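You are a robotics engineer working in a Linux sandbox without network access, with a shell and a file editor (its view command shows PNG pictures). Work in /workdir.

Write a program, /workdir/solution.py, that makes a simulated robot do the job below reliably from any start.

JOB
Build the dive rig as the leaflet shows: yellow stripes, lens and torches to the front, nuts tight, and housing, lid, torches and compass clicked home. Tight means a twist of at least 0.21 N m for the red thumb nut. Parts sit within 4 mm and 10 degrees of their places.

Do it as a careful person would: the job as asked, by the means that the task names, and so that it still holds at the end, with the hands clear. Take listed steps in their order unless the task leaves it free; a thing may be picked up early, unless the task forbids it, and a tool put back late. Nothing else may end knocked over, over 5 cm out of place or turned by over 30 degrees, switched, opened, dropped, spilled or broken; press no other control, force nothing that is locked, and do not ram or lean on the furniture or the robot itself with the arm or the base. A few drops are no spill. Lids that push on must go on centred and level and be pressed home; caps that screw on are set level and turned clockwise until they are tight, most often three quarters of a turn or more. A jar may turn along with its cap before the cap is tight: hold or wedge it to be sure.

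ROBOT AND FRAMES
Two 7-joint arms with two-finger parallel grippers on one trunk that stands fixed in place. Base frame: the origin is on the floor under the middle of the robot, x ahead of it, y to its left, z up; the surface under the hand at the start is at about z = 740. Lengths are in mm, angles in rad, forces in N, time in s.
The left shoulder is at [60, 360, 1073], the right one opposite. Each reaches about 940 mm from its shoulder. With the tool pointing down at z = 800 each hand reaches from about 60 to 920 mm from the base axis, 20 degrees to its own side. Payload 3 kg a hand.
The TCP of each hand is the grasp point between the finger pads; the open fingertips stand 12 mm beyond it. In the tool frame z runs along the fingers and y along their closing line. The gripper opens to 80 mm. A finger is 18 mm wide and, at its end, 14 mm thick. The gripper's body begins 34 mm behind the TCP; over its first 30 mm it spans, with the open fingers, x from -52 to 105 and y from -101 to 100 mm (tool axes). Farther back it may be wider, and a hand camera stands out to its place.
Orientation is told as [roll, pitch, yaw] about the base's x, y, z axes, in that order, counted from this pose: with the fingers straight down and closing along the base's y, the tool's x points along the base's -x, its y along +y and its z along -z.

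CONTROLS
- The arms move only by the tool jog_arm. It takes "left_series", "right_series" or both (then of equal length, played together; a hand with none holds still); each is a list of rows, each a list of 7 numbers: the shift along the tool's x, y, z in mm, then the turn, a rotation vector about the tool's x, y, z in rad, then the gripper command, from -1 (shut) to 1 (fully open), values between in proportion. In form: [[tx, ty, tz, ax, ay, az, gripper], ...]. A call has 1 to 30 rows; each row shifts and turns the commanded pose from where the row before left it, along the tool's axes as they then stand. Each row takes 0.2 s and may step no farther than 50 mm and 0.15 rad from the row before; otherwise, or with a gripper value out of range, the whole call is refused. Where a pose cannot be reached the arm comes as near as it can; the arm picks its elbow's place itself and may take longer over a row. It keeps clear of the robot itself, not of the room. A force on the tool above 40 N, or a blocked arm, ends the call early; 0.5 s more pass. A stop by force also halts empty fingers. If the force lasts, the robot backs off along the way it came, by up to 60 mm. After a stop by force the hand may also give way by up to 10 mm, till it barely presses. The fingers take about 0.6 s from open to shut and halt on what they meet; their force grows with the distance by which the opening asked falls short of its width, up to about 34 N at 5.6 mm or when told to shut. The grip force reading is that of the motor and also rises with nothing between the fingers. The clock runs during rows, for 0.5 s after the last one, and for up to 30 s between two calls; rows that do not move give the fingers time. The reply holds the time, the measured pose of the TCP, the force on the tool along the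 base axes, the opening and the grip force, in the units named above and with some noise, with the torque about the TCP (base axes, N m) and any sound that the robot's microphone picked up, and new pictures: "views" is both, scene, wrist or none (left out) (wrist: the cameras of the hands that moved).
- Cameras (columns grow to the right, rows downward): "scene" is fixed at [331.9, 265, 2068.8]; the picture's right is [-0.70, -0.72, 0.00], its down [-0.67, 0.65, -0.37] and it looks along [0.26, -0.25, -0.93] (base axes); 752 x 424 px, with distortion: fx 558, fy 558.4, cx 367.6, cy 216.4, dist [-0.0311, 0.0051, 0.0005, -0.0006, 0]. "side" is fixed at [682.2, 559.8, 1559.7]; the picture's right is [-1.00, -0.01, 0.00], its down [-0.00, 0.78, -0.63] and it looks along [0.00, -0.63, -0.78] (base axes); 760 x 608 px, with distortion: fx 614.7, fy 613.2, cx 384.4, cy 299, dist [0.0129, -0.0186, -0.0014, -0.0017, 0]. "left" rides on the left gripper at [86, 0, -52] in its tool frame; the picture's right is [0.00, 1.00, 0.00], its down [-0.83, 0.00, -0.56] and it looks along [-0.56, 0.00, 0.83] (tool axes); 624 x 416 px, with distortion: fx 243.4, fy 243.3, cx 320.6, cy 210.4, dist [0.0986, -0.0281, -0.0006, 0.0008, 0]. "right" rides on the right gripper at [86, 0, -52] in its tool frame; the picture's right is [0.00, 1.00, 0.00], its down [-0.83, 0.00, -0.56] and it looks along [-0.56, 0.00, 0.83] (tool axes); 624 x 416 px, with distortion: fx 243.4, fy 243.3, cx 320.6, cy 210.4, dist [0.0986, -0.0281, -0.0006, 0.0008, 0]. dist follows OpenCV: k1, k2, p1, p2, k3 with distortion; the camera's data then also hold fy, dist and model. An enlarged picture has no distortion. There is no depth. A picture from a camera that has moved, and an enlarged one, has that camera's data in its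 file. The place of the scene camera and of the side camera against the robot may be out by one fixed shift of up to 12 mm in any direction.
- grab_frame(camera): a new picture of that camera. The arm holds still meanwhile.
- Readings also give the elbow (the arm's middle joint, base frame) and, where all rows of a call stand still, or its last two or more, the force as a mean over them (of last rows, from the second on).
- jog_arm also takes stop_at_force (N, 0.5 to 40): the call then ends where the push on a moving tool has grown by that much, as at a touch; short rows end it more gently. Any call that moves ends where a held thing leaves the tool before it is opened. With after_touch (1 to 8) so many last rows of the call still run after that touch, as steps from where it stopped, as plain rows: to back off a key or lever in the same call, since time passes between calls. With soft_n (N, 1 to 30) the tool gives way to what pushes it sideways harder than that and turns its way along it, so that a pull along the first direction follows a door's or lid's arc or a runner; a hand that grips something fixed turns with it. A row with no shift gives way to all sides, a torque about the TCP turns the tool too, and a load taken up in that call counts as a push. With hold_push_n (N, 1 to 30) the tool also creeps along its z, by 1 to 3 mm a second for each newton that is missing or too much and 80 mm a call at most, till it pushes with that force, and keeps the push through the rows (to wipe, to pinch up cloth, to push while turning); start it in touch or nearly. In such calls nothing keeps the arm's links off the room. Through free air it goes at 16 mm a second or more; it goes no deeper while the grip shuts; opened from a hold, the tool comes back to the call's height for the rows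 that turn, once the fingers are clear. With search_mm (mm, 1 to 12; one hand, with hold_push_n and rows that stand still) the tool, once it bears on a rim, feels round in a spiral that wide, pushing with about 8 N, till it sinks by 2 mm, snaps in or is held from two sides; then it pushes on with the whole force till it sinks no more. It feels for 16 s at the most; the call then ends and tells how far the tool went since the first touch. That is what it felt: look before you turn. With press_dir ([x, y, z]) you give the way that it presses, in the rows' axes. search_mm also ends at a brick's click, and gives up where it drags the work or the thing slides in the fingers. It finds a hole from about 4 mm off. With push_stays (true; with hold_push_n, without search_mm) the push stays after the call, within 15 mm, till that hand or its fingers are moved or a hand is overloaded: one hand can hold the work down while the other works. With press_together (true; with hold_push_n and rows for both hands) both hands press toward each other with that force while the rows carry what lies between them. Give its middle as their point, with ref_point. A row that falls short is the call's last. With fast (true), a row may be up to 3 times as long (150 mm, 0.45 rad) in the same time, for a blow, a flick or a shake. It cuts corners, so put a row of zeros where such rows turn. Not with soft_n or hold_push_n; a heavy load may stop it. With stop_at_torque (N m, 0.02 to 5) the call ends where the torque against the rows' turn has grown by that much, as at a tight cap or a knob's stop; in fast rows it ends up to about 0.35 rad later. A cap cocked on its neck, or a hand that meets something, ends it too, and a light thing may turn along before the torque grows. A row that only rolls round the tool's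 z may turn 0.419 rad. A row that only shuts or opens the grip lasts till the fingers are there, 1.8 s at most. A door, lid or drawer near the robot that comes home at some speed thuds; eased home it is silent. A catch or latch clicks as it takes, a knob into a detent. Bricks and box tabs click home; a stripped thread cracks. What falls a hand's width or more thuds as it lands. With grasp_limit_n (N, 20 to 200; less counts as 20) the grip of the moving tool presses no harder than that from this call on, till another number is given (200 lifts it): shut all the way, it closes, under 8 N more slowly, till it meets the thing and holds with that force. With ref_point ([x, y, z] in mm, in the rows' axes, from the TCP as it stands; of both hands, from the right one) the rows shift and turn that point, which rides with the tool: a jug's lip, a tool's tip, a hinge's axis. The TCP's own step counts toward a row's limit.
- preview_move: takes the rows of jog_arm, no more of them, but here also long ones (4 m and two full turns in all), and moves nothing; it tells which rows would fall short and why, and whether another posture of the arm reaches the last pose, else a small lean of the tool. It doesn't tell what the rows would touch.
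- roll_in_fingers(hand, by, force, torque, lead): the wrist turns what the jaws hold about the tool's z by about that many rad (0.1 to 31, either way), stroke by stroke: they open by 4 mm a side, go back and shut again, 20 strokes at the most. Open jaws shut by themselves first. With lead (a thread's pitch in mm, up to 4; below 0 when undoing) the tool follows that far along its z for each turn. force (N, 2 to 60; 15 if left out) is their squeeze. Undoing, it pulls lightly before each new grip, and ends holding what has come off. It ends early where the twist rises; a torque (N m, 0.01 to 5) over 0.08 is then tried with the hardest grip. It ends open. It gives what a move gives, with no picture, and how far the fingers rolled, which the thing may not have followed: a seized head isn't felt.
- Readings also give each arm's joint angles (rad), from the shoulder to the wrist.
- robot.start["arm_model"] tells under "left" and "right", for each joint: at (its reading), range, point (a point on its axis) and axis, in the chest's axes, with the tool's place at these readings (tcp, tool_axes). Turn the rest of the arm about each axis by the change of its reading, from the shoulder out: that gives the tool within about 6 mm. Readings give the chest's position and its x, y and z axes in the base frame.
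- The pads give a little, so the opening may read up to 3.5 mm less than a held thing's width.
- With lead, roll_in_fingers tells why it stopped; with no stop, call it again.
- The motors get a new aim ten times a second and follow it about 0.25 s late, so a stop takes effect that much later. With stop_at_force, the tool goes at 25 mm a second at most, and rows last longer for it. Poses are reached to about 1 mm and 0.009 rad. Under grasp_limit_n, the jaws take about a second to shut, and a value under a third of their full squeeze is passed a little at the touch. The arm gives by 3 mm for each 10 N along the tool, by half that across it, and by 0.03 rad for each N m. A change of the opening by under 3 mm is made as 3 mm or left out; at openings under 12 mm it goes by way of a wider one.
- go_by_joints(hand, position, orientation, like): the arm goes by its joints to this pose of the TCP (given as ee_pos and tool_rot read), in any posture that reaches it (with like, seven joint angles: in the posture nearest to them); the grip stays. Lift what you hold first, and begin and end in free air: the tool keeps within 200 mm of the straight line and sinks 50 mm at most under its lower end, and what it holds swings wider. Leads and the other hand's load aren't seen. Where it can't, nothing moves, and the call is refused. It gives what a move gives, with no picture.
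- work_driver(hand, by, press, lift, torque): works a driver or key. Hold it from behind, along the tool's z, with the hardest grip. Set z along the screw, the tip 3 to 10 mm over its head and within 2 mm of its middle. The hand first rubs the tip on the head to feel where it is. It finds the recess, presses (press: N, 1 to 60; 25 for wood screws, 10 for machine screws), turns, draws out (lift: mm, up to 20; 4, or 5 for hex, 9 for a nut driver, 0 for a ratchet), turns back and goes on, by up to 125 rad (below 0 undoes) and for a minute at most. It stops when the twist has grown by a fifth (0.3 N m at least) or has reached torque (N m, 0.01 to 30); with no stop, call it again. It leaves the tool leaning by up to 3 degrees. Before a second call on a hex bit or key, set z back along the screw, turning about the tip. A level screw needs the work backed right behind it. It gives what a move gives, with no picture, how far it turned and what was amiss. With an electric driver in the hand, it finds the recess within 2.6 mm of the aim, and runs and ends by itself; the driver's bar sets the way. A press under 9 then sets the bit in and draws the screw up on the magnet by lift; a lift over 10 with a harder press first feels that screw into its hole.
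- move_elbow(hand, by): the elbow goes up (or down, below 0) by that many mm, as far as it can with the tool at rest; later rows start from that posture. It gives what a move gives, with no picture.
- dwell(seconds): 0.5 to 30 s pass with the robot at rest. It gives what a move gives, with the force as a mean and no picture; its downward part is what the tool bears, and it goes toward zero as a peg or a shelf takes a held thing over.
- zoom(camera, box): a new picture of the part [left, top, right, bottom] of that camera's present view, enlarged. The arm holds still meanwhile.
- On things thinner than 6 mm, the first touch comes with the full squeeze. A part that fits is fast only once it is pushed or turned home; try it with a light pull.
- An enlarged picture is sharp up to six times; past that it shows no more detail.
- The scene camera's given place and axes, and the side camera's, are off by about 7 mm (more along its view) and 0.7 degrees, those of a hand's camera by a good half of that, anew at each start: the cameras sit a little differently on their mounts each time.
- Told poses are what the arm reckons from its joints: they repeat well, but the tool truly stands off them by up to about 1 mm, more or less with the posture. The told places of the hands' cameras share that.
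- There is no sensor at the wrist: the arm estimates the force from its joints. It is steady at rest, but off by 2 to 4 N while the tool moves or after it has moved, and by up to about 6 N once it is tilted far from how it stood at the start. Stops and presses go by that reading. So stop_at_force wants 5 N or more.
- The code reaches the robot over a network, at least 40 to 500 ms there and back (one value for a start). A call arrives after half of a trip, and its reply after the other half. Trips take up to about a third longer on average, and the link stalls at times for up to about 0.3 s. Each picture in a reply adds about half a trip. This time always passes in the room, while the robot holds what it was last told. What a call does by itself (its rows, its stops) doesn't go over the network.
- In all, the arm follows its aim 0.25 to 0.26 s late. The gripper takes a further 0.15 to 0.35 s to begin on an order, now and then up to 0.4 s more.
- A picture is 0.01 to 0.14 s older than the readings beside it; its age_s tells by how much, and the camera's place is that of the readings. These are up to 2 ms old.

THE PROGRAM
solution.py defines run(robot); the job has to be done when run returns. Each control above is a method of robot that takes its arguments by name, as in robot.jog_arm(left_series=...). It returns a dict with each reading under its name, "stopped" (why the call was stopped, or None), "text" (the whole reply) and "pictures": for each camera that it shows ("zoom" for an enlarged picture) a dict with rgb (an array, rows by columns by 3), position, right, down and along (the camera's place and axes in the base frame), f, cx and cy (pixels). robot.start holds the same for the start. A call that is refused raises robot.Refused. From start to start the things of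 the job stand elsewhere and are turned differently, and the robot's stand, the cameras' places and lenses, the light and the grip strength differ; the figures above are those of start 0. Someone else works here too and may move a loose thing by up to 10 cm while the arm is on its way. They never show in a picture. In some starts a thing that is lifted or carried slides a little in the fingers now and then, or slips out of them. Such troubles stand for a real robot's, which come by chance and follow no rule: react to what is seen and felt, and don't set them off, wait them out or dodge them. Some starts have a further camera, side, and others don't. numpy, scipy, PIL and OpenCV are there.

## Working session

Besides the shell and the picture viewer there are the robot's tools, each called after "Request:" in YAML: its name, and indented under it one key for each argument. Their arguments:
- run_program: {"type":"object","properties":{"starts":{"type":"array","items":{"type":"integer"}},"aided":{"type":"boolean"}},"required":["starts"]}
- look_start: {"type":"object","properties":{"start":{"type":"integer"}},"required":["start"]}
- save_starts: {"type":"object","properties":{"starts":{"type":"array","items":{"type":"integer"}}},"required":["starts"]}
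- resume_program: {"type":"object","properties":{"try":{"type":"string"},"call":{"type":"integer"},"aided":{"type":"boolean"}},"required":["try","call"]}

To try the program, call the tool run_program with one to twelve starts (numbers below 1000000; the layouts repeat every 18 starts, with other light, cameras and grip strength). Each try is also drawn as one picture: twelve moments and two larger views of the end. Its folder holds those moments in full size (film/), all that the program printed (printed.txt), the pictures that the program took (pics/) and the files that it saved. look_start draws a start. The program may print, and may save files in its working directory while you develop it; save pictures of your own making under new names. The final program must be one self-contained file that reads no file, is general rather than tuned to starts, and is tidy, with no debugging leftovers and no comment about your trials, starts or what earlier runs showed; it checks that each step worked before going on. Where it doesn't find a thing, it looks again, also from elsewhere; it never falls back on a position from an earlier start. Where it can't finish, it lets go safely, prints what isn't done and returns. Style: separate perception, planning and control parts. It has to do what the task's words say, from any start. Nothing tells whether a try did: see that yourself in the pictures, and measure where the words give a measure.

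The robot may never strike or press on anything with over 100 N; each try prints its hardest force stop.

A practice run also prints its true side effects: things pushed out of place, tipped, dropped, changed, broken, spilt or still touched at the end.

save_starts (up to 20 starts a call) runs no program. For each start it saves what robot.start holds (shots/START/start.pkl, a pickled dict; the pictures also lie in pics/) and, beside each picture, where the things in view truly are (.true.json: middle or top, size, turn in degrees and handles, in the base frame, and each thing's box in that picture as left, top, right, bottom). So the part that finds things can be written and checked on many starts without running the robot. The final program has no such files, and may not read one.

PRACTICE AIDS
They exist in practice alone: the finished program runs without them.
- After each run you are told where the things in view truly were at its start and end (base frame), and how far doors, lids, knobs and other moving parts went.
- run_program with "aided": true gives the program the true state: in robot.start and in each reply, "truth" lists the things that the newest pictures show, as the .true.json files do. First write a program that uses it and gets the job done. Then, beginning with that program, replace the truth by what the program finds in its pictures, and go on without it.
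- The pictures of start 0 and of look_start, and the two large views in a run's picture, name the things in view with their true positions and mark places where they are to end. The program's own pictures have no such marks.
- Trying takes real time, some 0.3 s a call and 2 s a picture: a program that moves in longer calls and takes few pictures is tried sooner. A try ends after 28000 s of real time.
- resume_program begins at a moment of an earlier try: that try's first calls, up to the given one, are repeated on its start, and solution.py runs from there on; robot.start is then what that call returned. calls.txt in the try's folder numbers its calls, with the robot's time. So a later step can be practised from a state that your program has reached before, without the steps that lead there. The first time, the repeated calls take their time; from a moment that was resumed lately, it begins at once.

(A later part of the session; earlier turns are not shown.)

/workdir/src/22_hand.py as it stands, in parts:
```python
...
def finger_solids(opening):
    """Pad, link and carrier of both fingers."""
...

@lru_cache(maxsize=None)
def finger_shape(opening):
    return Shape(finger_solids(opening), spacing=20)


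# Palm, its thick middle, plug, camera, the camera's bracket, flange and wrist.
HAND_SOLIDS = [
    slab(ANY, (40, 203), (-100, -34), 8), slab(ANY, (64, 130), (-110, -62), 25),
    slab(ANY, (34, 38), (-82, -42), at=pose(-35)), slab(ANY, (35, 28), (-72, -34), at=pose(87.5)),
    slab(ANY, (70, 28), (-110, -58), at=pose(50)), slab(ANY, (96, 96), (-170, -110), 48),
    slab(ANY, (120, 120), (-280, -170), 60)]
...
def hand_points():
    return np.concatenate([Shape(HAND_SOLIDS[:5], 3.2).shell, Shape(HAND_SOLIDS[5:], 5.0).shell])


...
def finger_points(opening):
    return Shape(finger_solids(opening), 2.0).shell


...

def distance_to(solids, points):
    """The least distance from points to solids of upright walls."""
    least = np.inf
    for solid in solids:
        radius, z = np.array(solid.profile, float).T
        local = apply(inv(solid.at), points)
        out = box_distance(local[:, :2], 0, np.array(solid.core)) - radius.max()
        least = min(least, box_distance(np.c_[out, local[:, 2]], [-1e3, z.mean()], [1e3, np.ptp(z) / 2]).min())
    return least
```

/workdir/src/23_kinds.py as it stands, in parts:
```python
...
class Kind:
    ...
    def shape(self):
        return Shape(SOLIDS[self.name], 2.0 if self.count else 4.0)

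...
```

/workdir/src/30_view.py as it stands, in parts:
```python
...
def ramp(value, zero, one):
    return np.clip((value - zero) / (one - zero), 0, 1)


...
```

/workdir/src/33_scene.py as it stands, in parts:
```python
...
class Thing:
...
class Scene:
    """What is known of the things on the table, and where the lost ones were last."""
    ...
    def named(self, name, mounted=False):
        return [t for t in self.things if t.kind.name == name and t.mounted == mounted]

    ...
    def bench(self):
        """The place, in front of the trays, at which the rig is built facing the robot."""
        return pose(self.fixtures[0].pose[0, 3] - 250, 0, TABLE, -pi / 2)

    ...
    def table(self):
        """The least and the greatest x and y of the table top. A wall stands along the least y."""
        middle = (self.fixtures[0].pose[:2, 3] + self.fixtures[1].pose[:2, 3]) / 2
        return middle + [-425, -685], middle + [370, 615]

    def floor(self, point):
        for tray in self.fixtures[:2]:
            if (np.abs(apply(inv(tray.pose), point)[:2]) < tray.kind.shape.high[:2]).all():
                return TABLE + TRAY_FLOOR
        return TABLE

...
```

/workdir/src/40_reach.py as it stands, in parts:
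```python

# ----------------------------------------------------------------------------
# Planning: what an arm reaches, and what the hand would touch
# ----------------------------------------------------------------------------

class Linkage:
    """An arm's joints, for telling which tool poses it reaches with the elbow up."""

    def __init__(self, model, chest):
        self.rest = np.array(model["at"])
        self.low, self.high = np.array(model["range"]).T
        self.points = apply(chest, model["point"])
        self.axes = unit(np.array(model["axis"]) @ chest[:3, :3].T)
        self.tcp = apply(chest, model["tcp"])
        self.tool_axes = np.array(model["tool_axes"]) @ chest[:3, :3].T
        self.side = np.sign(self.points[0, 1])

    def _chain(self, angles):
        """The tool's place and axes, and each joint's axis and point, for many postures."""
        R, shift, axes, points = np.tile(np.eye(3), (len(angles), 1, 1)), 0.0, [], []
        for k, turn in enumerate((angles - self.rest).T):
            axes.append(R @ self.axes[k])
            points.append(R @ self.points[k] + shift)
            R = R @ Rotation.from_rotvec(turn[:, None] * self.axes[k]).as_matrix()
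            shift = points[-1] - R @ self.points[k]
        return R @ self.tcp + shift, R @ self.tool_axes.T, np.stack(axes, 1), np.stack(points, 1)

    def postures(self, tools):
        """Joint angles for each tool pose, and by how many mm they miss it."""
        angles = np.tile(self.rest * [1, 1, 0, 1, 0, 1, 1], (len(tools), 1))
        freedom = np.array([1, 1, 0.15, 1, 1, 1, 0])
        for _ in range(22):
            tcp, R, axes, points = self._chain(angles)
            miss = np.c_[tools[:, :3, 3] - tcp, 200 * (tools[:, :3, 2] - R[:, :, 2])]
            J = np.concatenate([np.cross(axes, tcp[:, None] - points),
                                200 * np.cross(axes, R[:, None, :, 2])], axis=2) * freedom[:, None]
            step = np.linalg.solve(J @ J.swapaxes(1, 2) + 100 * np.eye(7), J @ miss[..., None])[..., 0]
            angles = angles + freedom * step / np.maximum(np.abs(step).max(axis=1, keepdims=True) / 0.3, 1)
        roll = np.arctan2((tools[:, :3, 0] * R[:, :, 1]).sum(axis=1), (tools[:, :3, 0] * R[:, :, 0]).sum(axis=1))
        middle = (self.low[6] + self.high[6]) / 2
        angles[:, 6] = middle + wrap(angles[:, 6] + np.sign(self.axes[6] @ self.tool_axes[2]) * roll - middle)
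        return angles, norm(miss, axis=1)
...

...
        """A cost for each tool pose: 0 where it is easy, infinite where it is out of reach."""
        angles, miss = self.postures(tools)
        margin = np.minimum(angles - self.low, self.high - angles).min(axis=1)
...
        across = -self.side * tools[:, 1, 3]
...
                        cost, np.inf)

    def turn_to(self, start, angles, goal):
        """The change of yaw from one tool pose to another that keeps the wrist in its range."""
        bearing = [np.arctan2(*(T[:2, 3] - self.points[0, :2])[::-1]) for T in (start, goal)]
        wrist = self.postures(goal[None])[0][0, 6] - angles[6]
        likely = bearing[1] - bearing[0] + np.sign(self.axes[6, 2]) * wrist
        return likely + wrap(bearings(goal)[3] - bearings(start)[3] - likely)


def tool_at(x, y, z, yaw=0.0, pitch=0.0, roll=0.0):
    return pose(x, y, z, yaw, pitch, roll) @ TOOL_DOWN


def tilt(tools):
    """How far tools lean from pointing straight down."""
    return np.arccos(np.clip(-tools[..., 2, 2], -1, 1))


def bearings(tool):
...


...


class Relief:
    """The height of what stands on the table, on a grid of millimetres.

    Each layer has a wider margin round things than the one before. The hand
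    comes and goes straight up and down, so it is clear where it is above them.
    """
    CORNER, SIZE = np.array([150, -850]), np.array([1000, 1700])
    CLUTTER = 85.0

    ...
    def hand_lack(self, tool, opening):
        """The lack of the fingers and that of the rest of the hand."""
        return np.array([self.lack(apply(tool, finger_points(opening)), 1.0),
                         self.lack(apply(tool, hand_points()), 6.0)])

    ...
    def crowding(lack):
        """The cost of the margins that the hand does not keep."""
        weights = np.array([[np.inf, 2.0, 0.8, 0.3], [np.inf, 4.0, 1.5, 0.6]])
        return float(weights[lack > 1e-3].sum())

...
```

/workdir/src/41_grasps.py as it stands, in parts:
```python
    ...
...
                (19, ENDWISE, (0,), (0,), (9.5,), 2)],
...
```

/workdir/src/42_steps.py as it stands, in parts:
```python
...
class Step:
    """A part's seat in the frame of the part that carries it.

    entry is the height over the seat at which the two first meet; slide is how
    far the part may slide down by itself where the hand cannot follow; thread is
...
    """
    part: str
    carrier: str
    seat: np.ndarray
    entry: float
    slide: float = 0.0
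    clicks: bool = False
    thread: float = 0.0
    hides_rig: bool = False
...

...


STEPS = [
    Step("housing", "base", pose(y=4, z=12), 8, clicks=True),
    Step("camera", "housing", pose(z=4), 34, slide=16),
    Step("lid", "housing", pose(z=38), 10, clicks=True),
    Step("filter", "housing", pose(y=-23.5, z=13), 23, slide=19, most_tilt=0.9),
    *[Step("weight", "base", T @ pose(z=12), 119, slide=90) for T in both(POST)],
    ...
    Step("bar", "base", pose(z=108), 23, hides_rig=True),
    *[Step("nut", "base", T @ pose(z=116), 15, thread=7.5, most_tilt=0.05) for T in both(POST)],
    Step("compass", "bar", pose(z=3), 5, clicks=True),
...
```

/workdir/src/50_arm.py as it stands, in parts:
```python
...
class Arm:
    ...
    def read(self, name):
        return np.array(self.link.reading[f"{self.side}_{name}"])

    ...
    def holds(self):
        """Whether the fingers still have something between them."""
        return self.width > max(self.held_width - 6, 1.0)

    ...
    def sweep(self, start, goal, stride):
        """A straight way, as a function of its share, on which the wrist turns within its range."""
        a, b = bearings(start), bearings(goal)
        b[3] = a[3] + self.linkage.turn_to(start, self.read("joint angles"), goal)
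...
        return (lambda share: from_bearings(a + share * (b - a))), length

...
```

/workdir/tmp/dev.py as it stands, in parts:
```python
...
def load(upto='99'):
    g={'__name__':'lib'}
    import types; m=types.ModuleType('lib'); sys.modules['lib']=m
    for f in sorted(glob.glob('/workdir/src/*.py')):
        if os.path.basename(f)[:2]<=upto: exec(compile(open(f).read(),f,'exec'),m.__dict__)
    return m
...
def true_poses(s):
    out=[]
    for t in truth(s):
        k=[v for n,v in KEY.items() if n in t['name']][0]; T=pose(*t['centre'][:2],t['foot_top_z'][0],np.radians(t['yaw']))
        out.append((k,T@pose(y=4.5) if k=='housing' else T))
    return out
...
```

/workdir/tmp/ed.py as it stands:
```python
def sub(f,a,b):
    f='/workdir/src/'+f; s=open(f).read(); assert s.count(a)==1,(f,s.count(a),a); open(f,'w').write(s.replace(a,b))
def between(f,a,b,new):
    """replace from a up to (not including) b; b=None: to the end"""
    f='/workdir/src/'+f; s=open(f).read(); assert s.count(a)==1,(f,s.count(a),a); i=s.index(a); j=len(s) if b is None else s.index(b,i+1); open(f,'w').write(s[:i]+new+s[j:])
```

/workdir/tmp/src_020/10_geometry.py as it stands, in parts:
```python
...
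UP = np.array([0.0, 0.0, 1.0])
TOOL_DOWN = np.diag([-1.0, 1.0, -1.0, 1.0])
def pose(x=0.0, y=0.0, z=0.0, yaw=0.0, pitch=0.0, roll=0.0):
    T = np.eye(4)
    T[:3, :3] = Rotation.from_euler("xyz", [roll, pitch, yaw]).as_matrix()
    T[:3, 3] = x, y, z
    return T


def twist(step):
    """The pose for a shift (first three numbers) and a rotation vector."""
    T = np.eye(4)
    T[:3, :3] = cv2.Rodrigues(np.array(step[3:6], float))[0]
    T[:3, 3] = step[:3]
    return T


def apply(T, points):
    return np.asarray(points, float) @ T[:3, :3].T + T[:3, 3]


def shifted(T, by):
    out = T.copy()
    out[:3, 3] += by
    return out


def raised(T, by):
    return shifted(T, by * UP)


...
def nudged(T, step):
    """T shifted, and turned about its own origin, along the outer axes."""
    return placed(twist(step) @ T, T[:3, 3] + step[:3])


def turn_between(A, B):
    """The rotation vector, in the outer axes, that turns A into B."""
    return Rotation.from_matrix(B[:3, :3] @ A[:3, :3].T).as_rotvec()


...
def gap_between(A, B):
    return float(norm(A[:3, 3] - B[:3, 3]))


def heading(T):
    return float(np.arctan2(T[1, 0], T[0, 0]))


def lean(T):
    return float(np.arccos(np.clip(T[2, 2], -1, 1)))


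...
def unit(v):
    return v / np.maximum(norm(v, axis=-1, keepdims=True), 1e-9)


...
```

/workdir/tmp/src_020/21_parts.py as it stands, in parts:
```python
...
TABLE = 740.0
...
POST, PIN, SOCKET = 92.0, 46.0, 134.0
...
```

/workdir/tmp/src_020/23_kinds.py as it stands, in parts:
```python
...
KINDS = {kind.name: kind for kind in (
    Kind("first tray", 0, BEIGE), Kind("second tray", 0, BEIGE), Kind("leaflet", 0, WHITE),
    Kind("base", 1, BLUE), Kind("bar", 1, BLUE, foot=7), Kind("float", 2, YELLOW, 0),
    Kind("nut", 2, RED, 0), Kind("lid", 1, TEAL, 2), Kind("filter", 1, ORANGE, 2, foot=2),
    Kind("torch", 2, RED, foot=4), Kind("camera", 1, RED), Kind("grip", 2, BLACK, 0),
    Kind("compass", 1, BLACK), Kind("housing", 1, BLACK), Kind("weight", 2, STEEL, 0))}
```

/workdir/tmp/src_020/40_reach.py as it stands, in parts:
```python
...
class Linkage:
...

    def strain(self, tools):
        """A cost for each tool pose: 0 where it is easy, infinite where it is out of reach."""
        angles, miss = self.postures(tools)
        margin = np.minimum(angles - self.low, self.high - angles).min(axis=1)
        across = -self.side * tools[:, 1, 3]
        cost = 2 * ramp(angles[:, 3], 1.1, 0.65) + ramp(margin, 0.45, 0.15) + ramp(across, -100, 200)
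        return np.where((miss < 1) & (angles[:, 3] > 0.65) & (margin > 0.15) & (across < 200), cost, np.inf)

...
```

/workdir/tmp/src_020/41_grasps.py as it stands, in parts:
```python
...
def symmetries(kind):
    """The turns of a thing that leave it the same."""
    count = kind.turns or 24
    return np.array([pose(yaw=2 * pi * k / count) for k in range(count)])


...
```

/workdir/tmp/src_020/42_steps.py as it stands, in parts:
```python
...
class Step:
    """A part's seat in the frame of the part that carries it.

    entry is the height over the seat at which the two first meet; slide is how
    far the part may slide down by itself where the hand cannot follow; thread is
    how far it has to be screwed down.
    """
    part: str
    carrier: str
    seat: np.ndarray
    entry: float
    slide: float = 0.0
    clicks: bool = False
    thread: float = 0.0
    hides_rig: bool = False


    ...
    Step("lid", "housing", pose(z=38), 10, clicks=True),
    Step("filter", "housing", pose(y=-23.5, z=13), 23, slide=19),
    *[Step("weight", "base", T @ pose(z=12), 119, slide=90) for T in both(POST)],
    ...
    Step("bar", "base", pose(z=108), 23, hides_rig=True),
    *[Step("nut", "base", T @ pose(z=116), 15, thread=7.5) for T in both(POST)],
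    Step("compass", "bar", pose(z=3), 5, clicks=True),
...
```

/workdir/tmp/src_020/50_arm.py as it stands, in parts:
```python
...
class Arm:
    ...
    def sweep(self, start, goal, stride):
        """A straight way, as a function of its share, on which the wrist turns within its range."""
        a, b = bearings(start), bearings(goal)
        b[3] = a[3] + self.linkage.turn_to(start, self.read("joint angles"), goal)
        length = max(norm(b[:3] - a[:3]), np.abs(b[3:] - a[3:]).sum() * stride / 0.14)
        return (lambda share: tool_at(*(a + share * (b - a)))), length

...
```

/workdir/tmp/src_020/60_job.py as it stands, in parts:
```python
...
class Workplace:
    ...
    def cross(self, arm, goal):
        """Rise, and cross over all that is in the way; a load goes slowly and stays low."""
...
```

```bash
cd /workdir/tmp; python - <<'E'
from ed import *
f='40_reach.py'
between(f,'    def strain(self, tools):','    def turn_to(','''    def strain(self, tools, wall):
        """A cost for each tool pose: 0 where it is easy, infinite where it is out of reach."""
        angles, miss = self.postures(tools)
        margin = np.minimum(angles - self.low, self.high - angles).min(axis=1)
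        room = np.minimum(self._chain(angles)[3][:, 2:, 1].min(axis=1) - 80,
                          (tools[:, 1] @ hand_corners().T).min(axis=1)) - wall
        across = -self.side * tools[:, 1, 3]
        cost = (2 * ramp(angles[:, 3], 1.1, 0.65) + 2 * ramp(margin, 0.5, 0.15) + ramp(across, -100, 200)
                + 2 * ramp(room, 70, 20))
        return np.where((miss < 1) & (angles[:, 3] > 0.65) & (margin > 0.15) & (across < 200) & (room > 20),
                        cost, np.inf)

''')
between(f,'def bearings(tool):','class Relief:','''def tilt(tools):
    """How far tools lean from pointing straight down."""
    return np.arccos(np.clip(-tools[..., 2, 2], -1, 1))


def bearings(tool):
    """A tool's place, its yaw if it were put upright, and the turns about x and y that lean it."""
    swing = unit(np.cross(-UP, tool[:3, 2])) * tilt(tool)
    return np.r_[tool[:3, 3], heading(twist(np.r_[0, 0, 0, -swing]) @ tool @ TOOL_DOWN), swing[:2]]


def from_bearings(numbers):
    return nudged(tool_at(*numbers[:4]), np.r_[0, 0, 0, numbers[4:], 0])


''')
sub('50_arm.py',"length = max(norm(b[:3] - a[:3]), np.abs(b[3:] - a[3:]).sum() * stride / 0.14)","length = max(norm(b[:3] - a[:3]), (abs(b[3] - a[3]) + norm(b[4:] - a[4:])) * stride / 0.135)")
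sub('50_arm.py',"(lambda share: tool_at(*(a + share * (b - a))))","(lambda share: from_bearings(a + share * (b - a)))")
sub('22_hand.py','''def distance_to(solids, points):''','''@lru_cache(maxsize=None)
def hand_corners():
    """The points of the hand that stand out farthest ahead and sideways, each with a fourth number 1."""
    points = np.concatenate([hand_points(), finger_points(12)])
    ways = [[np.cos(a), np.sin(a), z] for a in np.arange(16) * pi / 8 for z in (-0.5, 0, 0.5, 1, 2, 4)]
    corners = points[np.unique((points @ np.transpose(ways)).argmax(axis=0))]
    return np.c_[corners, np.ones(len(corners))]


def distance_to(solids, points):''')
open('/workdir/src/41_grasps.py','w').write('''

# ----------------------------------------------------------------------------
# Planning: grasps
# ----------------------------------------------------------------------------

PAD_MIDDLE = 3.5
WIDEST = 80
ACROSS, ALONG, ENDWISE = [pose()], [pose(yaw=pi / 2)], [pose(roll=pi / 2)]
ALL_ROUND = [pose(yaw=k * pi / 12) for k in range(12)]
PITCHES = np.r_[np.arange(-20, 20) * pi / 20, 0.235, -0.235, 0.39]

# Where the pads may hold a thing: its width there, the closing lines (along the thing's y,
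# x or z), the pads' middle as lists of x, y and z, best first, and a cost.
PINCHES = {
    "base": [(48, ACROSS, (0, 8, -8, 10, -10), (4,), (23.5, 24.2), 0)],
    "housing": [(38, ACROSS, (0, 3, -3, 6, -6), (0,), (29, 32, 34.5), 0),
                (47.2, ACROSS, (22.5, -22.5), (-4.6,), (28, 33, 18), 2),
                (38, ENDWISE, (26, -26), (-12, 12), (19,), 2)],
    "camera": [(26, ACROSS, (0, 6, -6, 12, -12, 22, -22), (0,), (37, 40, 30, 22, 8), 0),
               (64, ALONG, (0,), (0, 3, -3), (37, 40, 30, 22, 8), 0.3),
               (44, ENDWISE, (0, 20, -20), (0, 3, -3), (22,), 2)],
    "lid": [(38, ACROSS, (0, 4, -4, 8, -8), (0,), (9.8, 11.2, 12.5, 13.5), 0),
            (38, ACROSS, (0, 14, -14, 28, -28), (0,), (13.8, 2.2, 6), 2),
            (16, ENDWISE, (0, 28, -28), (12, -12), (8,), 2)],
    "filter": [(4, ACROSS, (0, 5, -5, 10, -10), (0,), (38.5, 40.5, 35), 0),
               (44, ALONG, (0,), (0, 7.8, -7.8, 10.7, -10.7, 11.7, -11.7), (31, 20), 2),
               (40, ENDWISE, (0,), (7.8, -7.8, 10.7, -10.7), (20,), 2)],
    "weight": [(46, ACROSS, (0,), (0,), (9.8, 11.2, 12.5, 13.7), 0),
               (12, ENDWISE, (15,), (0,), (6,), 2)],
    "grip": [(29.4, ACROSS, (0,), (0,), (76, 79, 70, 56, 42), 0)],
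    "bar": [(35.8, ACROSS, (0, 8, -8, 16, -16), (0,), (6, 8, 9.8, 11), 0),
            (35.8, ACROSS, (0, 20, -20), (0,), (13.7, 2), 2),
            (8, ALONG, (PIN, -PIN), (0,), (22, 28), 3),
            (8, ENDWISE, (23, -23), (11, -11), (4,), 3)],
    "nut": [(29.8, ACROSS, (0,), (0,), (11, 12.5, 14, 6, 2.2), 0),
            (16, ENDWISE, (3,), (0,), (8,), 2)],
    "compass": [(29.8, ALL_ROUND, (0,), (0,), (15, 16.5, 17.5, 9, 5), 0),
                (19, [T @ ENDWISE[0] for T in ALL_ROUND[:1]], (0,), (0,), (9.5,), 2)],
    "float": [(35.8, ACROSS, (0,), (0,), (32, 36, 26), 0),
              (44, ENDWISE, (0, 5), (0,), (22,), 2)],
    "torch": [(29.8, ALONG, (0,), (2, 6), (44, 47), 0),
              (29.8, ALONG, (0,), (19, -4), (44,), 1.5),
              (56, ACROSS, (0,), (0,), (44, 49), 1.5),
              (29.8, ENDWISE, (0,), (21,), (44,), 2)],
}

# The sides on which a thing can stand, upright first, each with the lean from
# which it still settles there.
ON_END = [pose(pitch=pi / 2), pose(pitch=-pi / 2)]
STANCES = {
    "base": [(pose(), 0.3)], "weight": [(pose(), 0.6)], "bar": [(pose(), 0.6)], "filter": [(pose(), 0)],
    "grip": [(pose(), 0.12)], "float": [(pose(), 0.3)], "torch": [(pose(), 0)],
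    "housing": [(pose(), 0.4), *((T, 0.16) for T in ON_END)],
    "camera": [(pose(), 0.25), *((T, 0.16) for T in ON_END)],
    "lid": [(pose(), 0.5), *((T, 0.04) for T in ON_END)],
    "nut": [(pose(), 0.5), (ON_END[0], 0.3)],
    "compass": [(pose(), 0.5), (ON_END[0], 0.3)],
}


@dataclass(eq=False)
class Grasp:
    """The tool's pose in the frame of the thing that it holds."""
    kind: Kind
    tool: np.ndarray
    width: float
    cost: float = 0.0

    @cached_property
    def fouling(self):
        """The cost of the hand's nearness to the thing itself."""
        points = apply(inv(self.tool), self.kind.shape.skin)
        fingers = distance_to(finger_solids(self.width + 2), points)
        hand = distance_to(HAND_SOLIDS, points)
        return 4 * ramp(hand, 9, 2) + ramp(fingers, 0.8, 0.3) if fingers > 0.3 and hand > 2 else np.inf


@lru_cache(maxsize=None)
def grasps(kind):
    found = []
    pitches = [pose(pitch=pitch) @ TOOL_DOWN @ pose(z=-PAD_MIDDLE) for pitch in PITCHES]
    for width, lines, xs, ys, zs, extra in PINCHES[kind.name]:
        flips = (0, pi) if kind.turns == 1 or lines is ENDWISE else (0,)
        for x, y, (rank, z), line, flip in product(xs, ys, enumerate(zs), lines, flips):
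            cost = extra + 0.07 * (abs(x - xs[0]) + abs(y - ys[0])) + 0.25 * rank
            pinch = pose(x, y, z) @ line @ pose(yaw=flip)
            found += [Grasp(kind, pinch @ pitch, width, cost) for pitch in pitches]
    return found


def lean_costs(poses, tools, most_tilt):
    """For each tool (in a thing's frame) and pose of the thing, the cost of the tool's lean."""
    upward = poses[:, 2] @ tools
    angle, roll = np.arccos(np.clip(-upward[..., 2], -1, 1)), np.abs(upward[..., 1])
    good = (angle < most_tilt) & (roll < 0.45)
    good[good] = (upward[good] @ hand_corners().T).min(axis=1) > TABLE
    return np.where(good, 1.2 * angle + 3 * roll, np.inf)


# ----------------------------------------------------------------------------
# Planning: bringing a thing from one place to another
# ----------------------------------------------------------------------------

@dataclass
class Goals:
    """Poses at which a thing may be let go, with the poses in which it then comes to rest.

    slide is how far it may slide down by itself; most_tilt limits the tool's lean.
    """
    poses: np.ndarray
    rests: np.ndarray
    slide: float = 0.0
    most_tilt: float = 1.0

    @cached_property
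    def costs(self):
        agreement = (self.poses[:, 2, :3] * self.rests[:, 2, :3]).sum(axis=1)
        return 5 * np.arccos(np.clip(agreement, -1, 1))

    def without(self, rest):
        """These goals but for those that end about like this."""
        keep = np.array([gap_between(T, rest) > 200 or norm(turn_between(T, rest)) > 0.6 for T in self.rests])
        return Goals(self.poses[keep], self.rests[keep], self.slide, self.most_tilt)


@dataclass
class Pick:
    """How to take a thing: which of its like turns the grasp means, and the fingers' opening."""
    turn: np.ndarray
    opening: float
    cost: float


@dataclass
class Place:
    """Where a thing is let go, or how far above that, and how it comes to rest."""
    goal: np.ndarray
    drop: float
    rest: np.ndarray
    cost: float


@dataclass
class Transfer:
    thing: Thing
    arm: object
    grasp: Grasp
    pick: Pick
    place: Place
    cost: float


def cheapest(options):
    return min((option for option in options if option and option.cost < np.inf),
               key=lambda option: option.cost, default=None)


def least_first(costs):
    return sorted(np.flatnonzero(costs < np.inf), key=lambda k: costs[k])


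class Planner:
    """Plans how one thing gets from where it is to another place."""
    LET_GO = 8

    def __init__(self, scene, arms, thing, without=(), closest=1.5):
        self.arms, self.kind, self.thing = arms, thing.kind, thing
        self.relief = Relief(scene, [thing, *without], closest)
        self.bench, self.wall = scene.bench[0, 3], scene.table[0][1]

    def strains(self, arm, poses, tools, costs):
        """These costs of each tool at each pose of the thing, with the arm's strain added."""
        k, m = np.nonzero(costs < np.inf)
        reached, out = poses[m] @ tools[k], costs.copy()
        if len(k):
            out[k, m] += arm.linkage.strain(reached, self.wall) + 0.1 * np.abs(reached[:, 0, 1])
        return out

    def best_pick(self, start, grasp, costs, limit):
        """The cheapest way, under a limit, to take the thing in this grasp."""
        best = Pick(None, None, limit)
        for k in least_first(costs):
            tool = start @ self.kind.symmetries[k] @ grasp.tool
            for extra, cost in ((16, costs[k]), (7, costs[k] + 1)):
                if cost < best.cost:
                    opening = min(round(grasp.width + extra), WIDEST)
                    cost += Relief.crowding(self.relief.hand_lack(tool, opening))
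                    cost += 3 * sum(norm(turn_between(T, tool)) < 0.35 for T in self.thing.failed)
                    best = min(best, Pick(self.kind.symmetries[k], opening, cost), key=lambda pick: pick.cost)
        return best if best.opening else None

    def best_place(self, goals, tool, width, costs, limit=np.inf, slack=0.0):
        """The cheapest way, under a limit, to let go of the thing that this tool holds."""
        best = Place(None, None, None, limit)
        for k in least_first(costs):
            if costs[k] < best.cost:
                lack = self.relief.hand_lack(goals.poses[k] @ tool, min(round(width + self.LET_GO), WIDEST))
                lack[:, 0] -= slack
                for drop in {0.0, *lack[(lack > 0) & (lack < goals.slide)]}:
                    cost = costs[k] + Relief.crowding(lack - drop) + 0.05 * drop
                    best = min(best, Place(goals.poses[k], drop, goals.rests[k], cost), key=lambda place: place.cost)
        return None if best.goal is None else best

    def transfer(self, goals, start=None):
        """The best way to bring the thing to one of the goals in one grasp, or None."""
        start = self.thing.pose if start is None else start
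        starts, choice = start @ self.kind.symmetries, grasps(self.kind)
        tools = np.array([grasp.tool for grasp in choice])
        first = lean_costs(starts, tools, 1.0)
        usable = np.flatnonzero(first.min(axis=1) < np.inf)
        choice, tools, first = [choice[k] for k in usable], tools[usable], first[usable]
        last = lean_costs(goals.poses, tools, goals.most_tilt) + goals.costs
        bounds = [grasp.cost for grasp in choice] + first.min(axis=1) + last.min(axis=1, initial=np.inf)
        order, best = least_first(bounds), Transfer(None, None, None, None, None, np.inf)
        for batch in (order[k:k + 20] for k in range(0, len(order), 20)):
            batch = [k for k in batch if bounds[k] < best.cost and bounds[k] + choice[k].fouling < best.cost]
            for arm in self.arms:
                here = self.strains(arm, starts, tools[batch], first[batch])
                reached = np.where(here.min(axis=1, keepdims=True) < np.inf, last[batch], np.inf)
                for k, a, b in zip(batch, here, self.strains(arm, goals.poses, tools[batch], reached)):
                    grasp = choice[k]
                    own = grasp.cost + grasp.fouling
                    pick = b.min() < np.inf and self.best_pick(start, grasp, a, best.cost - own - b.min())
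                    place = pick and self.best_place(goals, grasp.tool, grasp.width, b, best.cost - own - pick.cost)
                    if place:
                        best = Transfer(self.thing, arm, grasp, pick, place, own + pick.cost + place.cost)
        return best if best.arm else None

    def place_held(self, arm, goals):
        """The best way to bring the thing to one of the goals as the hand now holds it, or None."""
        tools = inv(arm.in_hand)[None]
        costs = self.strains(arm, goals.poses, tools, lean_costs(goals.poses, tools, 1.2) + goals.costs)[0]
        costs += [norm(turn_between(T, self.thing.pose)) for T in goals.poses]
        return self.best_place(goals, tools[0], arm.width, costs, slack=2.5)

    def standing(self, T, x, y):
        """The thing turned like T, on the table, with its middle over x and y."""
        T = shifted(T, [x, y, 0] - apply(T, self.kind.shape.middle))
        return raised(T, TABLE - apply(T, self.kind.shape.edge)[:, 2].min())

    def has_room(self, T):
        cells = self.relief.cells(apply(T, self.kind.shape.skin[::5]))
        return max(self.relief.layers[-1][cells].max(), self.relief.floor[cells].max()) < TABLE + 1

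    def rests(self, stances):
        """Goals on the bare table, to either side of the rig, for these (side up, lean) pairs."""
        poses, rests = [], []
        for (stance, give), side, yaw in product(stances, (1, -1), np.arange(12) * pi / 6):
            spots = (self.standing(pose(yaw=yaw) @ stance, self.bench + x, side * y)
                     for y in (300, 350, 250, 400) for x in (0, 40, -35))
            rest = next(filter(self.has_room, spots), None)
            if rest is None:
                continue
            x, y, height = apply(rest, self.kind.shape.middle) - TABLE * UP
            for dx, dy in [(0, 0)] + [d for g in (give / 2, give) if g for d in ((g, 0), (-g, 0), (0, g), (0, -g))]:
                leaning = pose(yaw=yaw) @ pose(pitch=dx, roll=-dy) @ stance
                poses.append(self.standing(leaning, *apply(pose(x, y, yaw=yaw), [dx * height, dy * height, 0])[:2]))
                rests.append(rest)
        return Goals(np.reshape(poses, (-1, 4, 4)), np.reshape(rests, (-1, 4, 4)))

    @cached_property
    def stages(self):
        """Rests on the table on the way to a seat: upright, on end, and turned as it is now."""
        upright, *others = STANCES[self.kind.name]
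        return [self.rests(stances) for stances in ([upright], others, [(self.thing.pose, 0)])]

    def route(self, goals, depth=3, start=None):
        """The first of the fewest transfers that bring the thing to a goal, with rests between."""
        direct = self.transfer(goals, start)
        if direct:
            return direct
        for stage, rests in enumerate(self.stages[:depth]):
            for _ in range(3):
                first = self.transfer(rests, start)
                if not first:
                    break
                if self.route(goals, stage, first.place.rest):
                    return first
                rests = rests.without(first.place.rest)
        return None
''')
sub('41_grasps.py',"(19, [T @ ENDWISE[0] for T in ALL_ROUND[:1]], (0,), (0,), (9.5,), 2)","(19, ENDWISE, (0,), (0,), (9.5,), 2)")
sub('42_steps.py','''    hides_rig: bool = False

''','''    hides_rig: bool = False
    most_tilt: float = 0.63

    def goals(self, seat):
        poses = seat @ KINDS[self.part].headings
        return Goals(poses, poses, self.slide, self.most_tilt)

''')
sub('42_steps.py','23, slide=19),','23, slide=19, most_tilt=0.9),')
sub('42_steps.py','15, thread=7.5)','15, thread=7.5, most_tilt=0.05)')
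sub('42_steps.py','''    how far it has to be screwed down.
''','''    how far it has to be screwed down; most_tilt is how far the tool may lean.
''')
E
cat > t19.py <<'E'
from dev import *
import time,types
st=pickle.load(open('/workdir/shots/0/start.pkl','rb'))
chest=np.eye(4); chest[:3,:3]=np.array(st['chest axes']).T; chest[:3,3]=st['chest position']
arms=[types.SimpleNamespace(side=h,linkage=Linkage(st['arm_model'][h],chest)) for h in ('left','right')]
def scene_of(s):
    F,Tn=pickle.load(open(f'/workdir/tmp/scene{s}.pkl','rb')); sc=Scene(); sc.fixtures=[Thing(KINDS[n],T) for n,T in F]
    sc.things=[Thing(KINDS[n],T) for n,T in Tn if n in('compass','bar')]
    sc.things+=[Thing(KINDS[n],T) for n,T in true_poses(s) if n!='bar' or not sc.named('bar')]
    return sc
def scene_run(run,name):
    S=pickle.load(open(glob.glob(f'/workdir/runs/{run}')[0]+'/states.pkl','rb'))[name]; sc=Scene()
    sc.fixtures=[Thing(KINDS[n],T) for n,T in S['fix']]; sc.things=[Thing(KINDS[n],T,m) for n,T,m in S['things']]; return sc
def sp(T): return np.sign(T[2,0])*tilt(T)
def show(name,p,goals=None):
    if not p: return name[:4]+' NONE'
    a=p.thing.pose@p.pick.turn@p.grasp.tool; b=p.place.goal@p.grasp.tool
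    return '%s %s c%.1f w%.0f %.2f>%.2f'%(name[:4],p.arm.side[0],p.cost,p.grasp.width,sp(a),sp(b))+(' d%.0f'%p.place.drop if p.place.drop else '')+(' g%.2f'%lean(p.place.goal@inv(p.place.rest)) if lean(p.place.goal@inv(p.place.rest))>.01 else '')+(' T' if p.place.rest[2,3]<741 or abs(p.place.rest[1,3])>200 else '')
if __name__=='__main__':
  for s in sys.argv[1:]:
    sc=scene_of(int(s)) if s.isdigit() else scene_run(s,'base'); t0=time.time(); base=sc.named('base')[0]; out=[]
    goal=sc.bench; p=Planner(sc,arms,base).route(Goals(goal[None],goal[None],0,.63)); out.append(show('base',p)); base.pose=goal; base.mounted=True
    for step in STEPS:
        goal=sc.named(step.carrier,True)[0].pose@step.seat
        p=cheapest(Planner(sc,arms,t).transfer(step.goals(goal)) for t in sc.named(step.part)) or cheapest(Planner(sc,arms,t).route(step.goals(goal)) for t in sc.named(step.part))
        t=p.thing if p else sc.named(step.part)[0]; out.append(show(step.part,p)); t.pose=goal; t.mounted=True
    print(s,'%.0fs'%(time.time()-t0),' | '.join(out))
E
python t19.py 0 020_start12 020_start13
```

```text
0 41s base r c5.2 w48 0.24>0.24 T | hous l c5.2 w38 0.31>0.31 | came l c3.2 w26 0.39>0.39 d15 | lid l c4.0 w38 0.39>0.39 | filt l c2.0 w4 0.24>0.24 d19 | weig l c4.0 w46 0.00>0.00 d78 | weig l c6.4 w46 -0.31>-0.31 d78 | grip l c0.3 w29 0.00>0.00 | grip l c0.9 w29 0.00>0.00 | bar r c3.6 w8 -0.01>0.00 | nut r c1.2 w30 0.00>0.00 | nut r c0.7 w30 0.00>0.00 | comp r c1.2 w30 0.00>0.00 | floa r c0.5 w36 0.00>0.00 | floa r c0.2 w36 0.00>0.00 | torc r c1.0 w30 0.00>0.00 | torc r c0.0 w30 0.00>0.00
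020_start12 28s base l c5.2 w48 0.24>0.24 T | hous l c8.9 w47 0.63>0.63 T | came l c1.9 w64 0.24>0.24 T | lid l c5.8 w38 0.39>0.39 | filt l c2.0 w4 0.24>0.24 d19 | weig l c4.0 w46 0.00>0.00 d78 | weig l c5.2 w46 0.00>0.00 d78 | grip l c0.2 w29 0.00>0.00 | grip l c1.0 w29 0.00>0.00 | bar r c4.0 w8 0.19>0.16 | nut r c1.2 w30 0.00>0.00 | nut r c2.1 w30 0.00>0.00 | comp r c1.2 w30 0.00>0.00 | floa r c0.6 w36 0.00>0.00 | floa r c0.2 w36 0.00>0.00 | torc r c1.5 w30 -0.16>-0.16 | torc r c0.7 w30 -0.16>-0.16
020_start13 13s base r c5.4 w48 0.24>0.24 T | hous l c4.3 w38 0.31>0.31 | came l c3.2 w26 0.31>0.31 d15 | lid l c6.0 w38 0.39>0.39 | filt l c5.0 w44 0.31>0.31 d1 | weig l c4.0 w46 0.00>0.00 d78 | weig NONE | grip l c0.2 w29 0.00>0.00 | grip l c0.8 w29 0.00>0.00 | bar r c3.7 w8 0.04>0.00 | nut r c1.2 w30 0.00>0.00 | nut r c1.3 w30 0.00>0.00 | comp r c1.2 w30 0.00>0.00 | floa r c0.5 w36 0.00>0.00 | floa r c2.9 w36 -0.24>-0.24 | torc r c1.1 w30 0.00>0.00 | torc r c0.7 w30 0.16>0.16
```

```bash
cd /workdir/tmp; python - <<'E'
import re
f='/workdir/src/41_grasps.py'; s=open(f).read(); i=s.index('PINCHES = {'); j=s.index('# The sides on which')
b=s[i:j]; b=b.replace(', 2)]',', 8)]').replace(', 2),\n',', 8),\n').replace(', 1.5),',', 6),').replace(', 3),\n',', 12),\n').replace(', 3)]',', 12)]')
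open(f,'w').write(s[:i]+b+s[j:])
E
sed -n '/^PINCHES/,/^}/p' ../src/41_grasps.py | grep -c ', 8)\|, 12)'; cat > t31.py <<'E'
from t19 import *
F=pickle.load(open('fallen.pkl','rb'))
def stage(s,name,second=True):
    sc=scene_of(s); base=sc.named('base')[0]
    if name=='base': return sc,base,Goals(sc.bench[None],sc.bench[None],0,.63)
    base.pose=sc.bench; base.mounted=True
    last=[k for k,st in enumerate(STEPS) if st.part==name][-1 if second else 0]
    for k,step in enumerate(STEPS):
        goal=sc.named(step.carrier,True)[0].pose@step.seat; t=sc.named(step.part)[0]
        if k==last: return sc,t,step.goals(goal)
        t.pose=goal; t.mounted=True
def solve(sc,t,goals):
    out=[]
    for k in range(5):
        p=Planner(sc,arms,t).route(goals); out.append(show('',p))
        if not p: return False,out
        if any(gap_between(p.place.rest,g)<1 for g in goals.poses): return True,out
        t.pose=p.place.rest
    return False,out
LIES={'grip':[pose(pitch=pi/2)],'float':[pose(pitch=pi/2)],'torch':[F['6.11'][1],F['8.9'][1],pose(roll=-pi/2)],'filter':[pose(roll=pi/2)],'nut':[pose(pitch=pi/2),pose(pitch=pi)],'compass':[pose(pitch=pi/2)@pose(yaw=1),pose(pitch=pi)],
 'lid':[pose(pitch=pi),pose(roll=pi/2)],'camera':[pose(roll=pi/2),pose(roll=-pi/2),pose(pitch=pi),pose(pitch=pi/2)],'housing':[pose(roll=pi/2),pose(roll=-pi/2),pose(pitch=pi),pose(pitch=pi/2)],'weight':[pose(pitch=pi/2),pose(pitch=.3)],'bar':[pose(roll=pi/2),pose(roll=pi-.98)]}
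if __name__=='__main__':
  rng=np.random.default_rng(int(os.environ.get('SEED',0)))
  for name in sys.argv[1:] or LIES:
    for k,L in enumerate(LIES[name]):
        sc,t,goals=stage(0,name); side=1 if name in('grip','filter','lid','camera','housing','weight') else -1
        t.pose=Planner(sc,arms,t).standing(pose(yaw=rng.uniform(0,2*pi))@L,sc.bench[0,3]+(0 if name!='bar' else -30),side*(270 if name!='bar' else 330))
        t0=time.time(); ok,out=solve(sc,t,goals); print(name,k,ok,'%.0fs'%(time.time()-t0),'|'.join(out),flush=True)
E
(python t31.py grip float torch filter nut compass > a.txt &  python t31.py lid camera housing weight bar > b.txt; wait); cat a.txt b.txt
```

```text
17
grip 0 True 1s  l c2.4 w29 0.63>-0.88 g0.06 T| l c1.4 w29 0.16>0.16 d1
float 0 True 1s  r c3.1 w36 -0.31>0.96 g0.30 T| r c0.6 w36 0.16>0.16
torch 0 True 0s  r c8.4 w56 0.78>-0.63
torch 1 True 1s  r c0.9 w30 -0.16>-0.16 T| r c4.6 w30 0.94>-0.63
torch 2 True 0s  r c4.7 w30 0.94>-0.63 T| r c0.7 w30 0.00>0.00
filter 0 False 1s  NONE
nut 0 True 0s  r c3.8 w30 -0.31>0.76 g0.50 T| r c1.1 w30 0.00>0.00
nut 1 False 1s  NONE
compass 0 True 6s  r c10.8 w19 0.37>-0.33 g0.30 T| r c3.9 w30 0.79>-0.29 g0.50 T| r c1.7 w30 0.00>0.00
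compass 1 False 2s  NONE
lid 0 True 5s  l c13.1 w38 0.79>-0.79 g0.02 T| l c5.9 w38 -0.47>0.85 g0.25 T| l c4.6 w38 0.47>0.47
lid 1 True 3s  l c14.1 w16 0.63>-0.90 g0.04 T| l c5.9 w38 -0.63>0.69 g0.25 T| l c4.6 w38 0.47>0.47
camera 0 True 13s  l c14.3 w44 0.79>-0.71 g0.08 T| l c7.0 w26 0.94>-0.63 T| l c3.2 w26 0.31>0.31 d15
camera 1 True 3s  l c7.2 w64 0.79>-0.66 g0.13 T| l c5.3 w26 0.39>0.39 d15
camera 2 True 6s  l c6.1 w26 0.79>-0.63 g0.16 T| l c5.5 w26 -0.63>0.94 T| l c3.3 w26 0.39>0.39 d14
camera 3 True 3s  l c4.3 w26 -0.47>0.97 g0.13 T| l c3.3 w26 0.39>0.39 d14
housing 0 True 9s  l c11.2 w38 0.79>-0.79 g0.08 T| l c6.3 w38 -0.63>0.94 T| l c4.1 w38 0.39>0.39
housing 1 True 3s  l c12.7 w38 0.63>-0.86 g0.08 T| l c7.7 w38 0.94>-0.43 g0.20 T| l c6.1 w38 0.39>0.39
housing 2 True 3s  l c13.9 w47 0.79>-0.80 g0.16 T| l c7.6 w38 -0.63>0.94 T| l c4.1 w38 0.39>0.39
housing 3 True 3s  l c4.8 w38 0.94>-0.43 g0.20 T| l c6.0 w38 0.31>0.31
weight 0 True 2s  l c5.1 w46 -0.53>0.80 g0.30 T| l c5.1 w46 0.00>0.00 d78
weight 1 True 1s  l c5.7 w46 -0.18>0.16 d78
bar 0 True 1s  r c16.5 w8 -0.16>0.81 g0.60 T| r c1.9 w36 0.00>0.00
bar 1 False 0s  NONE
```

```bash
cd /workdir/tmp; python - <<'E'
from ed import *
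f='41_grasps.py'
sub(f,"np.r_[np.arange(-20, 20) * pi / 20, 0.235, -0.235, 0.39]","np.r_[np.arange(-30, 30) * pi / 30, 0.24, -0.24, 0.375]")
sub(f,"(11, 12.5, 14, 6, 2.2), 0)","(11, 12.5, 14, 6, 2.2, 0), 0)")
sub(f,"(15, 16.5, 17.5, 9, 5), 0)","(15, 16.5, 17.5, 9, 5, 2), 0)")
sub(f,'"nut": [(pose(), 0.5), (ON_END[0], 0.3)]','"nut": [(pose(), 0.5), (ON_END[0], 0.32)]')
sub(f,'"compass": [(pose(), 0.5), (ON_END[0], 0.3)]','"compass": [(pose(), 0.5), (ON_END[0], 0.36)]')
E
cat > t32.py <<'E'
from t31 import *
sc,t,goals=stage(0,'filter'); P=Planner(sc,arms,t); t.pose=P.standing(pose(yaw=1)@pose(roll=pi/2),sc.bench[0,3],270)
G=[g for g in grasps(t.kind) if g.width==44]; tools=np.array([g.tool for g in G]); starts=t.pose@t.kind.symmetries
a=lean_costs(starts,tools,1.0); b=lean_costs(goals.poses,tools,1.0)
for g,x,y in zip(G,a,b):
    if x.min()<9 and y.min()<9:
        T=starts[x.argmin()]@g.tool; U=goals.poses@g.tool
        print((g.tool@pose(z=3.5))[:3,3].round(1),'%.2f'%sp(T),'foul %.1f'%g.fouling,P.relief.hand_lack(T,60)[:,0].round(1),[('%.2f'%sp(u),P.relief.hand_lack(u,52)[:,0].round(1).tolist(),[float(ar.linkage.strain(u[None],-700)[0].round(1)) for ar in arms]) for u in U])
E
python t32.py | head -20; python t31.py nut compass
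```

```text
[  0.  -10.7  31. ] 0.73 foul 0.0 [ 0.8 -5.7] [('-0.84', [8.4, 2.9], [inf, inf]), ('-0.84', [23.3, 35.4], [0.3, 0.3])]
[  0.  -10.7  31. ] 0.84 foul 0.0 [0.8 1.5] [('-0.73', [9.7, -7.6], [inf, inf]), ('-0.73', [23.2, 36.4], [0.3, 0.3])]
[  0.  -10.7  20. ] 0.84 foul 0.0 [0.8 1.5] [('-0.73', [20.7, 3.4], [inf, inf]), ('-0.73', [34.2, 47.4], [0.3, 0.3])]
[  0.  -11.7  31. ] 0.73 foul 0.0 [-0.2 -6.7] [('-0.84', [0.1, 2.9], [inf, inf]), ('-0.84', [23.3, 20.8], [0.3, 0.3])]
[  0.  -11.7  31. ] 0.84 foul 0.0 [-0.2  0.5] [('-0.73', [-0.2, -7.6], [inf, inf]), ('-0.73', [23.2, 36.4], [0.3, 0.3])]
[  0.  -11.7  20. ] 0.84 foul 0.0 [-0.2  0.5] [('-0.73', [10.8, 3.4], [inf, inf]), ('-0.73', [34.2, 47.4], [0.3, 0.3])]
nut 0 True 0s  r c3.9 w30 -0.31>0.76 g0.50 T| r c1.1 w30 0.00>0.00
nut 1 True 1s  r c4.4 w30 0.84>-0.41 g0.32 T| r c3.9 w30 0.73>-0.34 g0.50 T| r c1.1 w30 0.00>0.00
compass 0 True 8s  r c9.7 w19 0.69>-0.31 T| r c3.4 w30 -0.42>0.90 g0.25 T| r c1.7 w30 0.00>0.00
compass 1 True 5s  r c4.3 w30 -0.31>0.90 g0.36 T| r c4.9 w30 -0.21>0.86 g0.50 T| r c1.7 w30 0.00>0.00
```

```bash
cd /workdir/tmp; cat > t33.py <<'E'
from t31 import *
L=arms[0].linkage; print(L.low.round(2),L.high.round(2)); print(L.points.round(),L.tcp.round())
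for x in (400,450,500):
  for p in (-.5,-.73,-.84):
    T=tool_at(x,0,815,0,p); a,m=L.postures(T[None]); print(x,p,T[:3,2].round(2),a.round(2),m.round(1),L._chain(a)[3][0,[3,5]].round().tolist())
E
python t33.py
```

```text
[-2.86 -1.73 -2.86  0.1  -2.86 -0.58 -3.65] [2.86 1.73 2.86 3.04 2.86 3.12 2.08]
[[  60.  360. 1073.]
 [  60.  360. 1073.]
 [  66.  357. 1389.]
 [ 140.  320. 1387.]
 [ 478.  148. 1285.]
 [ 478.  148. 1285.]
 [ 556.  108. 1178.]] [ 557.  108. 1078.]
400 -0.5 [ 0.48  0.   -0.88] [[ 0.79  0.34  0.    2.41 -1.49  0.35  2.21]] [0.] [[189.0, 231.0, 1344.0], [347.0, 71.0, 1022.0]]
400 -0.73 [ 0.67  0.   -0.75] [[ 0.87  0.34  0.01  2.42 -1.79  0.56 -3.72]] [0.] [[177.0, 219.0, 1343.0], [317.0, 48.0, 1018.0]]
400 -0.84 [ 0.74  0.   -0.67] [[ 0.92  0.35  0.01  2.43 -1.86  0.68 -3.62]] [0.] [[172.0, 212.0, 1342.0], [298.0, 40.0, 1011.0]]
450 -0.5 [ 0.48  0.   -0.88] [[ 0.71  0.4  -0.    2.31 -1.45  0.32  2.09]] [0.] [[210.0, 230.0, 1332.0], [389.0, 76.0, 1018.0]]
450 -0.73 [ 0.67  0.   -0.75] [[ 0.79  0.4   0.    2.32 -1.82  0.51 -3.79]] [0.] [[200.0, 219.0, 1332.0], [364.0, 53.0, 1016.0]]
450 -0.84 [ 0.74  0.   -0.67] [[ 0.83  0.41  0.    2.33 -1.92  0.63 -3.66]] [0.] [[195.0, 212.0, 1331.0], [347.0, 44.0, 1010.0]]
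500 -0.5 [ 0.48  0.   -0.88] [[ 0.65  0.47 -0.01  2.21 -1.38  0.29  1.96]] [0.] [[232.0, 229.0, 1318.0], [430.0, 82.0, 1013.0]]
500 -0.73 [ 0.67  0.   -0.75] [[ 0.71  0.47 -0.    2.2  -1.82  0.46 -3.86]] [0.] [[223.0, 219.0, 1318.0], [411.0, 58.0, 1013.0]]
500 -0.84 [ 0.74  0.   -0.67] [[ 0.75  0.47 -0.    2.22 -1.95  0.58 -3.72]] [0.] [[218.0, 212.0, 1318.0], [395.0, 48.0, 1008.0]]
```

```bash
cd /workdir/tmp; cat > t33.py <<'E'
from t31 import *
import copy
for ar in arms:
  L=ar.linkage; print(L.low[6].round(2),L.high[6].round(2))
  for x in (400,500):
    T=tool_at(x,0,815,0,-.76)
    for j3 in (-.9,-.6,-.3,0,.3,.6,.9):
        M=copy.copy(L)
        angles=(L.rest*[1,1,0,1,0,1,1]+[0,0,j3,0,0,0,0])[None]; freedom=np.array([1,1,0,1,1,1,1.]); 
        for _ in range(60):
            tcp,R,axes,points=L._chain(angles); X=np.eye(4); X[:3,:3]=R[0]
            miss=np.r_[T[:3,3]-tcp[0],200*turn_between(X,T)][None]
            J=np.concatenate([np.cross(axes,tcp[:,None]-points),200*axes],axis=2)*freedom[:,None]
            step=np.linalg.solve(J@J.swapaxes(1,2)+100*np.eye(7),J@miss[...,None])[...,0]; angles=angles+freedom*step/np.maximum(np.abs(step).max()/0.3,1)
        print(ar.side,x,j3,angles.round(2)[0],norm(miss).round(1),points[0,3].round())
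E
python t33.py
```

```text
-3.65 2.08
left 400 -0.9 [ 1.78  0.55 -0.9   2.39 -1.7   0.22  2.71] 0.0 [  80.  143. 1316.]
left 400 -0.6 [ 1.49  0.42 -0.6   2.4  -1.75  0.39  2.66] 0.0 [ 122.  174. 1334.]
left 400 -0.3 [ 1.19  0.36 -0.3   2.41 -1.78  0.5   2.62] 0.0 [ 151.  197. 1341.]
left 400 0 [ 0.9   0.34  0.    2.42 -1.81  0.59  2.59] 0.0 [ 175.  217. 1343.]
left 400 0.3 [ 0.6   0.36  0.3   2.43 -1.84  0.67  2.56] 0.0 [ 198.  236. 1342.]
left 400 0.6 [ 0.3   0.41  0.6   2.44 -1.88  0.78  2.53] 0.0 [ 226.  260. 1336.]
left 400 0.9 [-0.    0.53  0.9   2.45 -1.93  0.93  2.47] 0.0 [ 264.  296. 1319.]
left 500 -0.9 [ 1.56  0.72 -0.9   2.15 -1.76  0.05  2.69] 0.0 [ 127.  113. 1276.]
left 500 -0.6 [ 1.29  0.56 -0.6   2.18 -1.79  0.25  2.58] 0.0 [ 167.  156. 1304.]
left 500 -0.3 [ 1.01  0.49 -0.3   2.2  -1.83  0.38  2.52] 0.0 [ 197.  189. 1315.]
left 500 0 [ 0.72  0.47  0.    2.21 -1.86  0.49  2.47] 0.0 [ 222.  218. 1318.]
left 500 0.3 [ 0.43  0.48  0.3   2.22 -1.9   0.61  2.42] 0.0 [ 246.  247. 1316.]
left 500 0.6 [ 0.14  0.55  0.6   2.24 -1.95  0.74  2.36] 0.0 [ 274.  282. 1307.]
left 500 0.9 [-0.14  0.7   0.9   2.26 -2.03  0.92  2.27] 0.0 [ 310.  331. 1281.]
-3.65 2.08
right 400 -0.9 [ 1.78  0.55 -0.9   2.39 -1.7   0.22  2.71] 0.0 [  80. -143. 1316.]
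right 400 -0.6 [ 1.49  0.42 -0.6   2.4  -1.75  0.39  2.66] 0.0 [ 122. -174. 1334.]
right 400 -0.3 [ 1.19  0.36 -0.3   2.41 -1.78  0.5   2.62] 0.0 [ 151. -197. 1341.]
right 400 0 [ 0.89  0.34  0.    2.42 -1.81  0.59  2.59] 0.0 [ 175. -217. 1343.]
right 400 0.3 [ 0.6   0.36  0.3   2.43 -1.84  0.68  2.56] 0.0 [ 199. -237. 1342.]
right 400 0.6 [ 0.3   0.41  0.6   2.44 -1.88  0.78  2.53] 0.0 [ 226. -260. 1336.]
right 400 0.9 [-0.    0.53  0.9   2.45 -1.93  0.93  2.47] 0.0 [ 265. -296. 1319.]
right 500 -0.9 [ 1.56  0.72 -0.9   2.15 -1.75  0.05  2.69] 0.0 [ 127. -113. 1276.]
right 500 -0.6 [ 1.29  0.56 -0.6   2.18 -1.79  0.25  2.58] 0.0 [ 167. -156. 1304.]
right 500 -0.3 [ 1.01  0.49 -0.3   2.2  -1.83  0.38  2.52] 0.0 [ 197. -189. 1315.]
right 500 0 [ 0.72  0.47  0.    2.21 -1.86  0.49  2.47] 0.0 [ 222. -218. 1318.]
right 500 0.3 [ 0.43  0.48  0.3   2.22 -1.9   0.61  2.42] 0.0 [ 247. -247. 1316.]
right 500 0.6 [ 0.14  0.55  0.6   2.24 -1.95  0.74  2.36] 0.0 [ 274. -282. 1307.]
right 500 0.9 [-0.14  0.7   0.9   2.26 -2.03  0.92  2.27] 0.0 [ 310. -331. 1281.]
```

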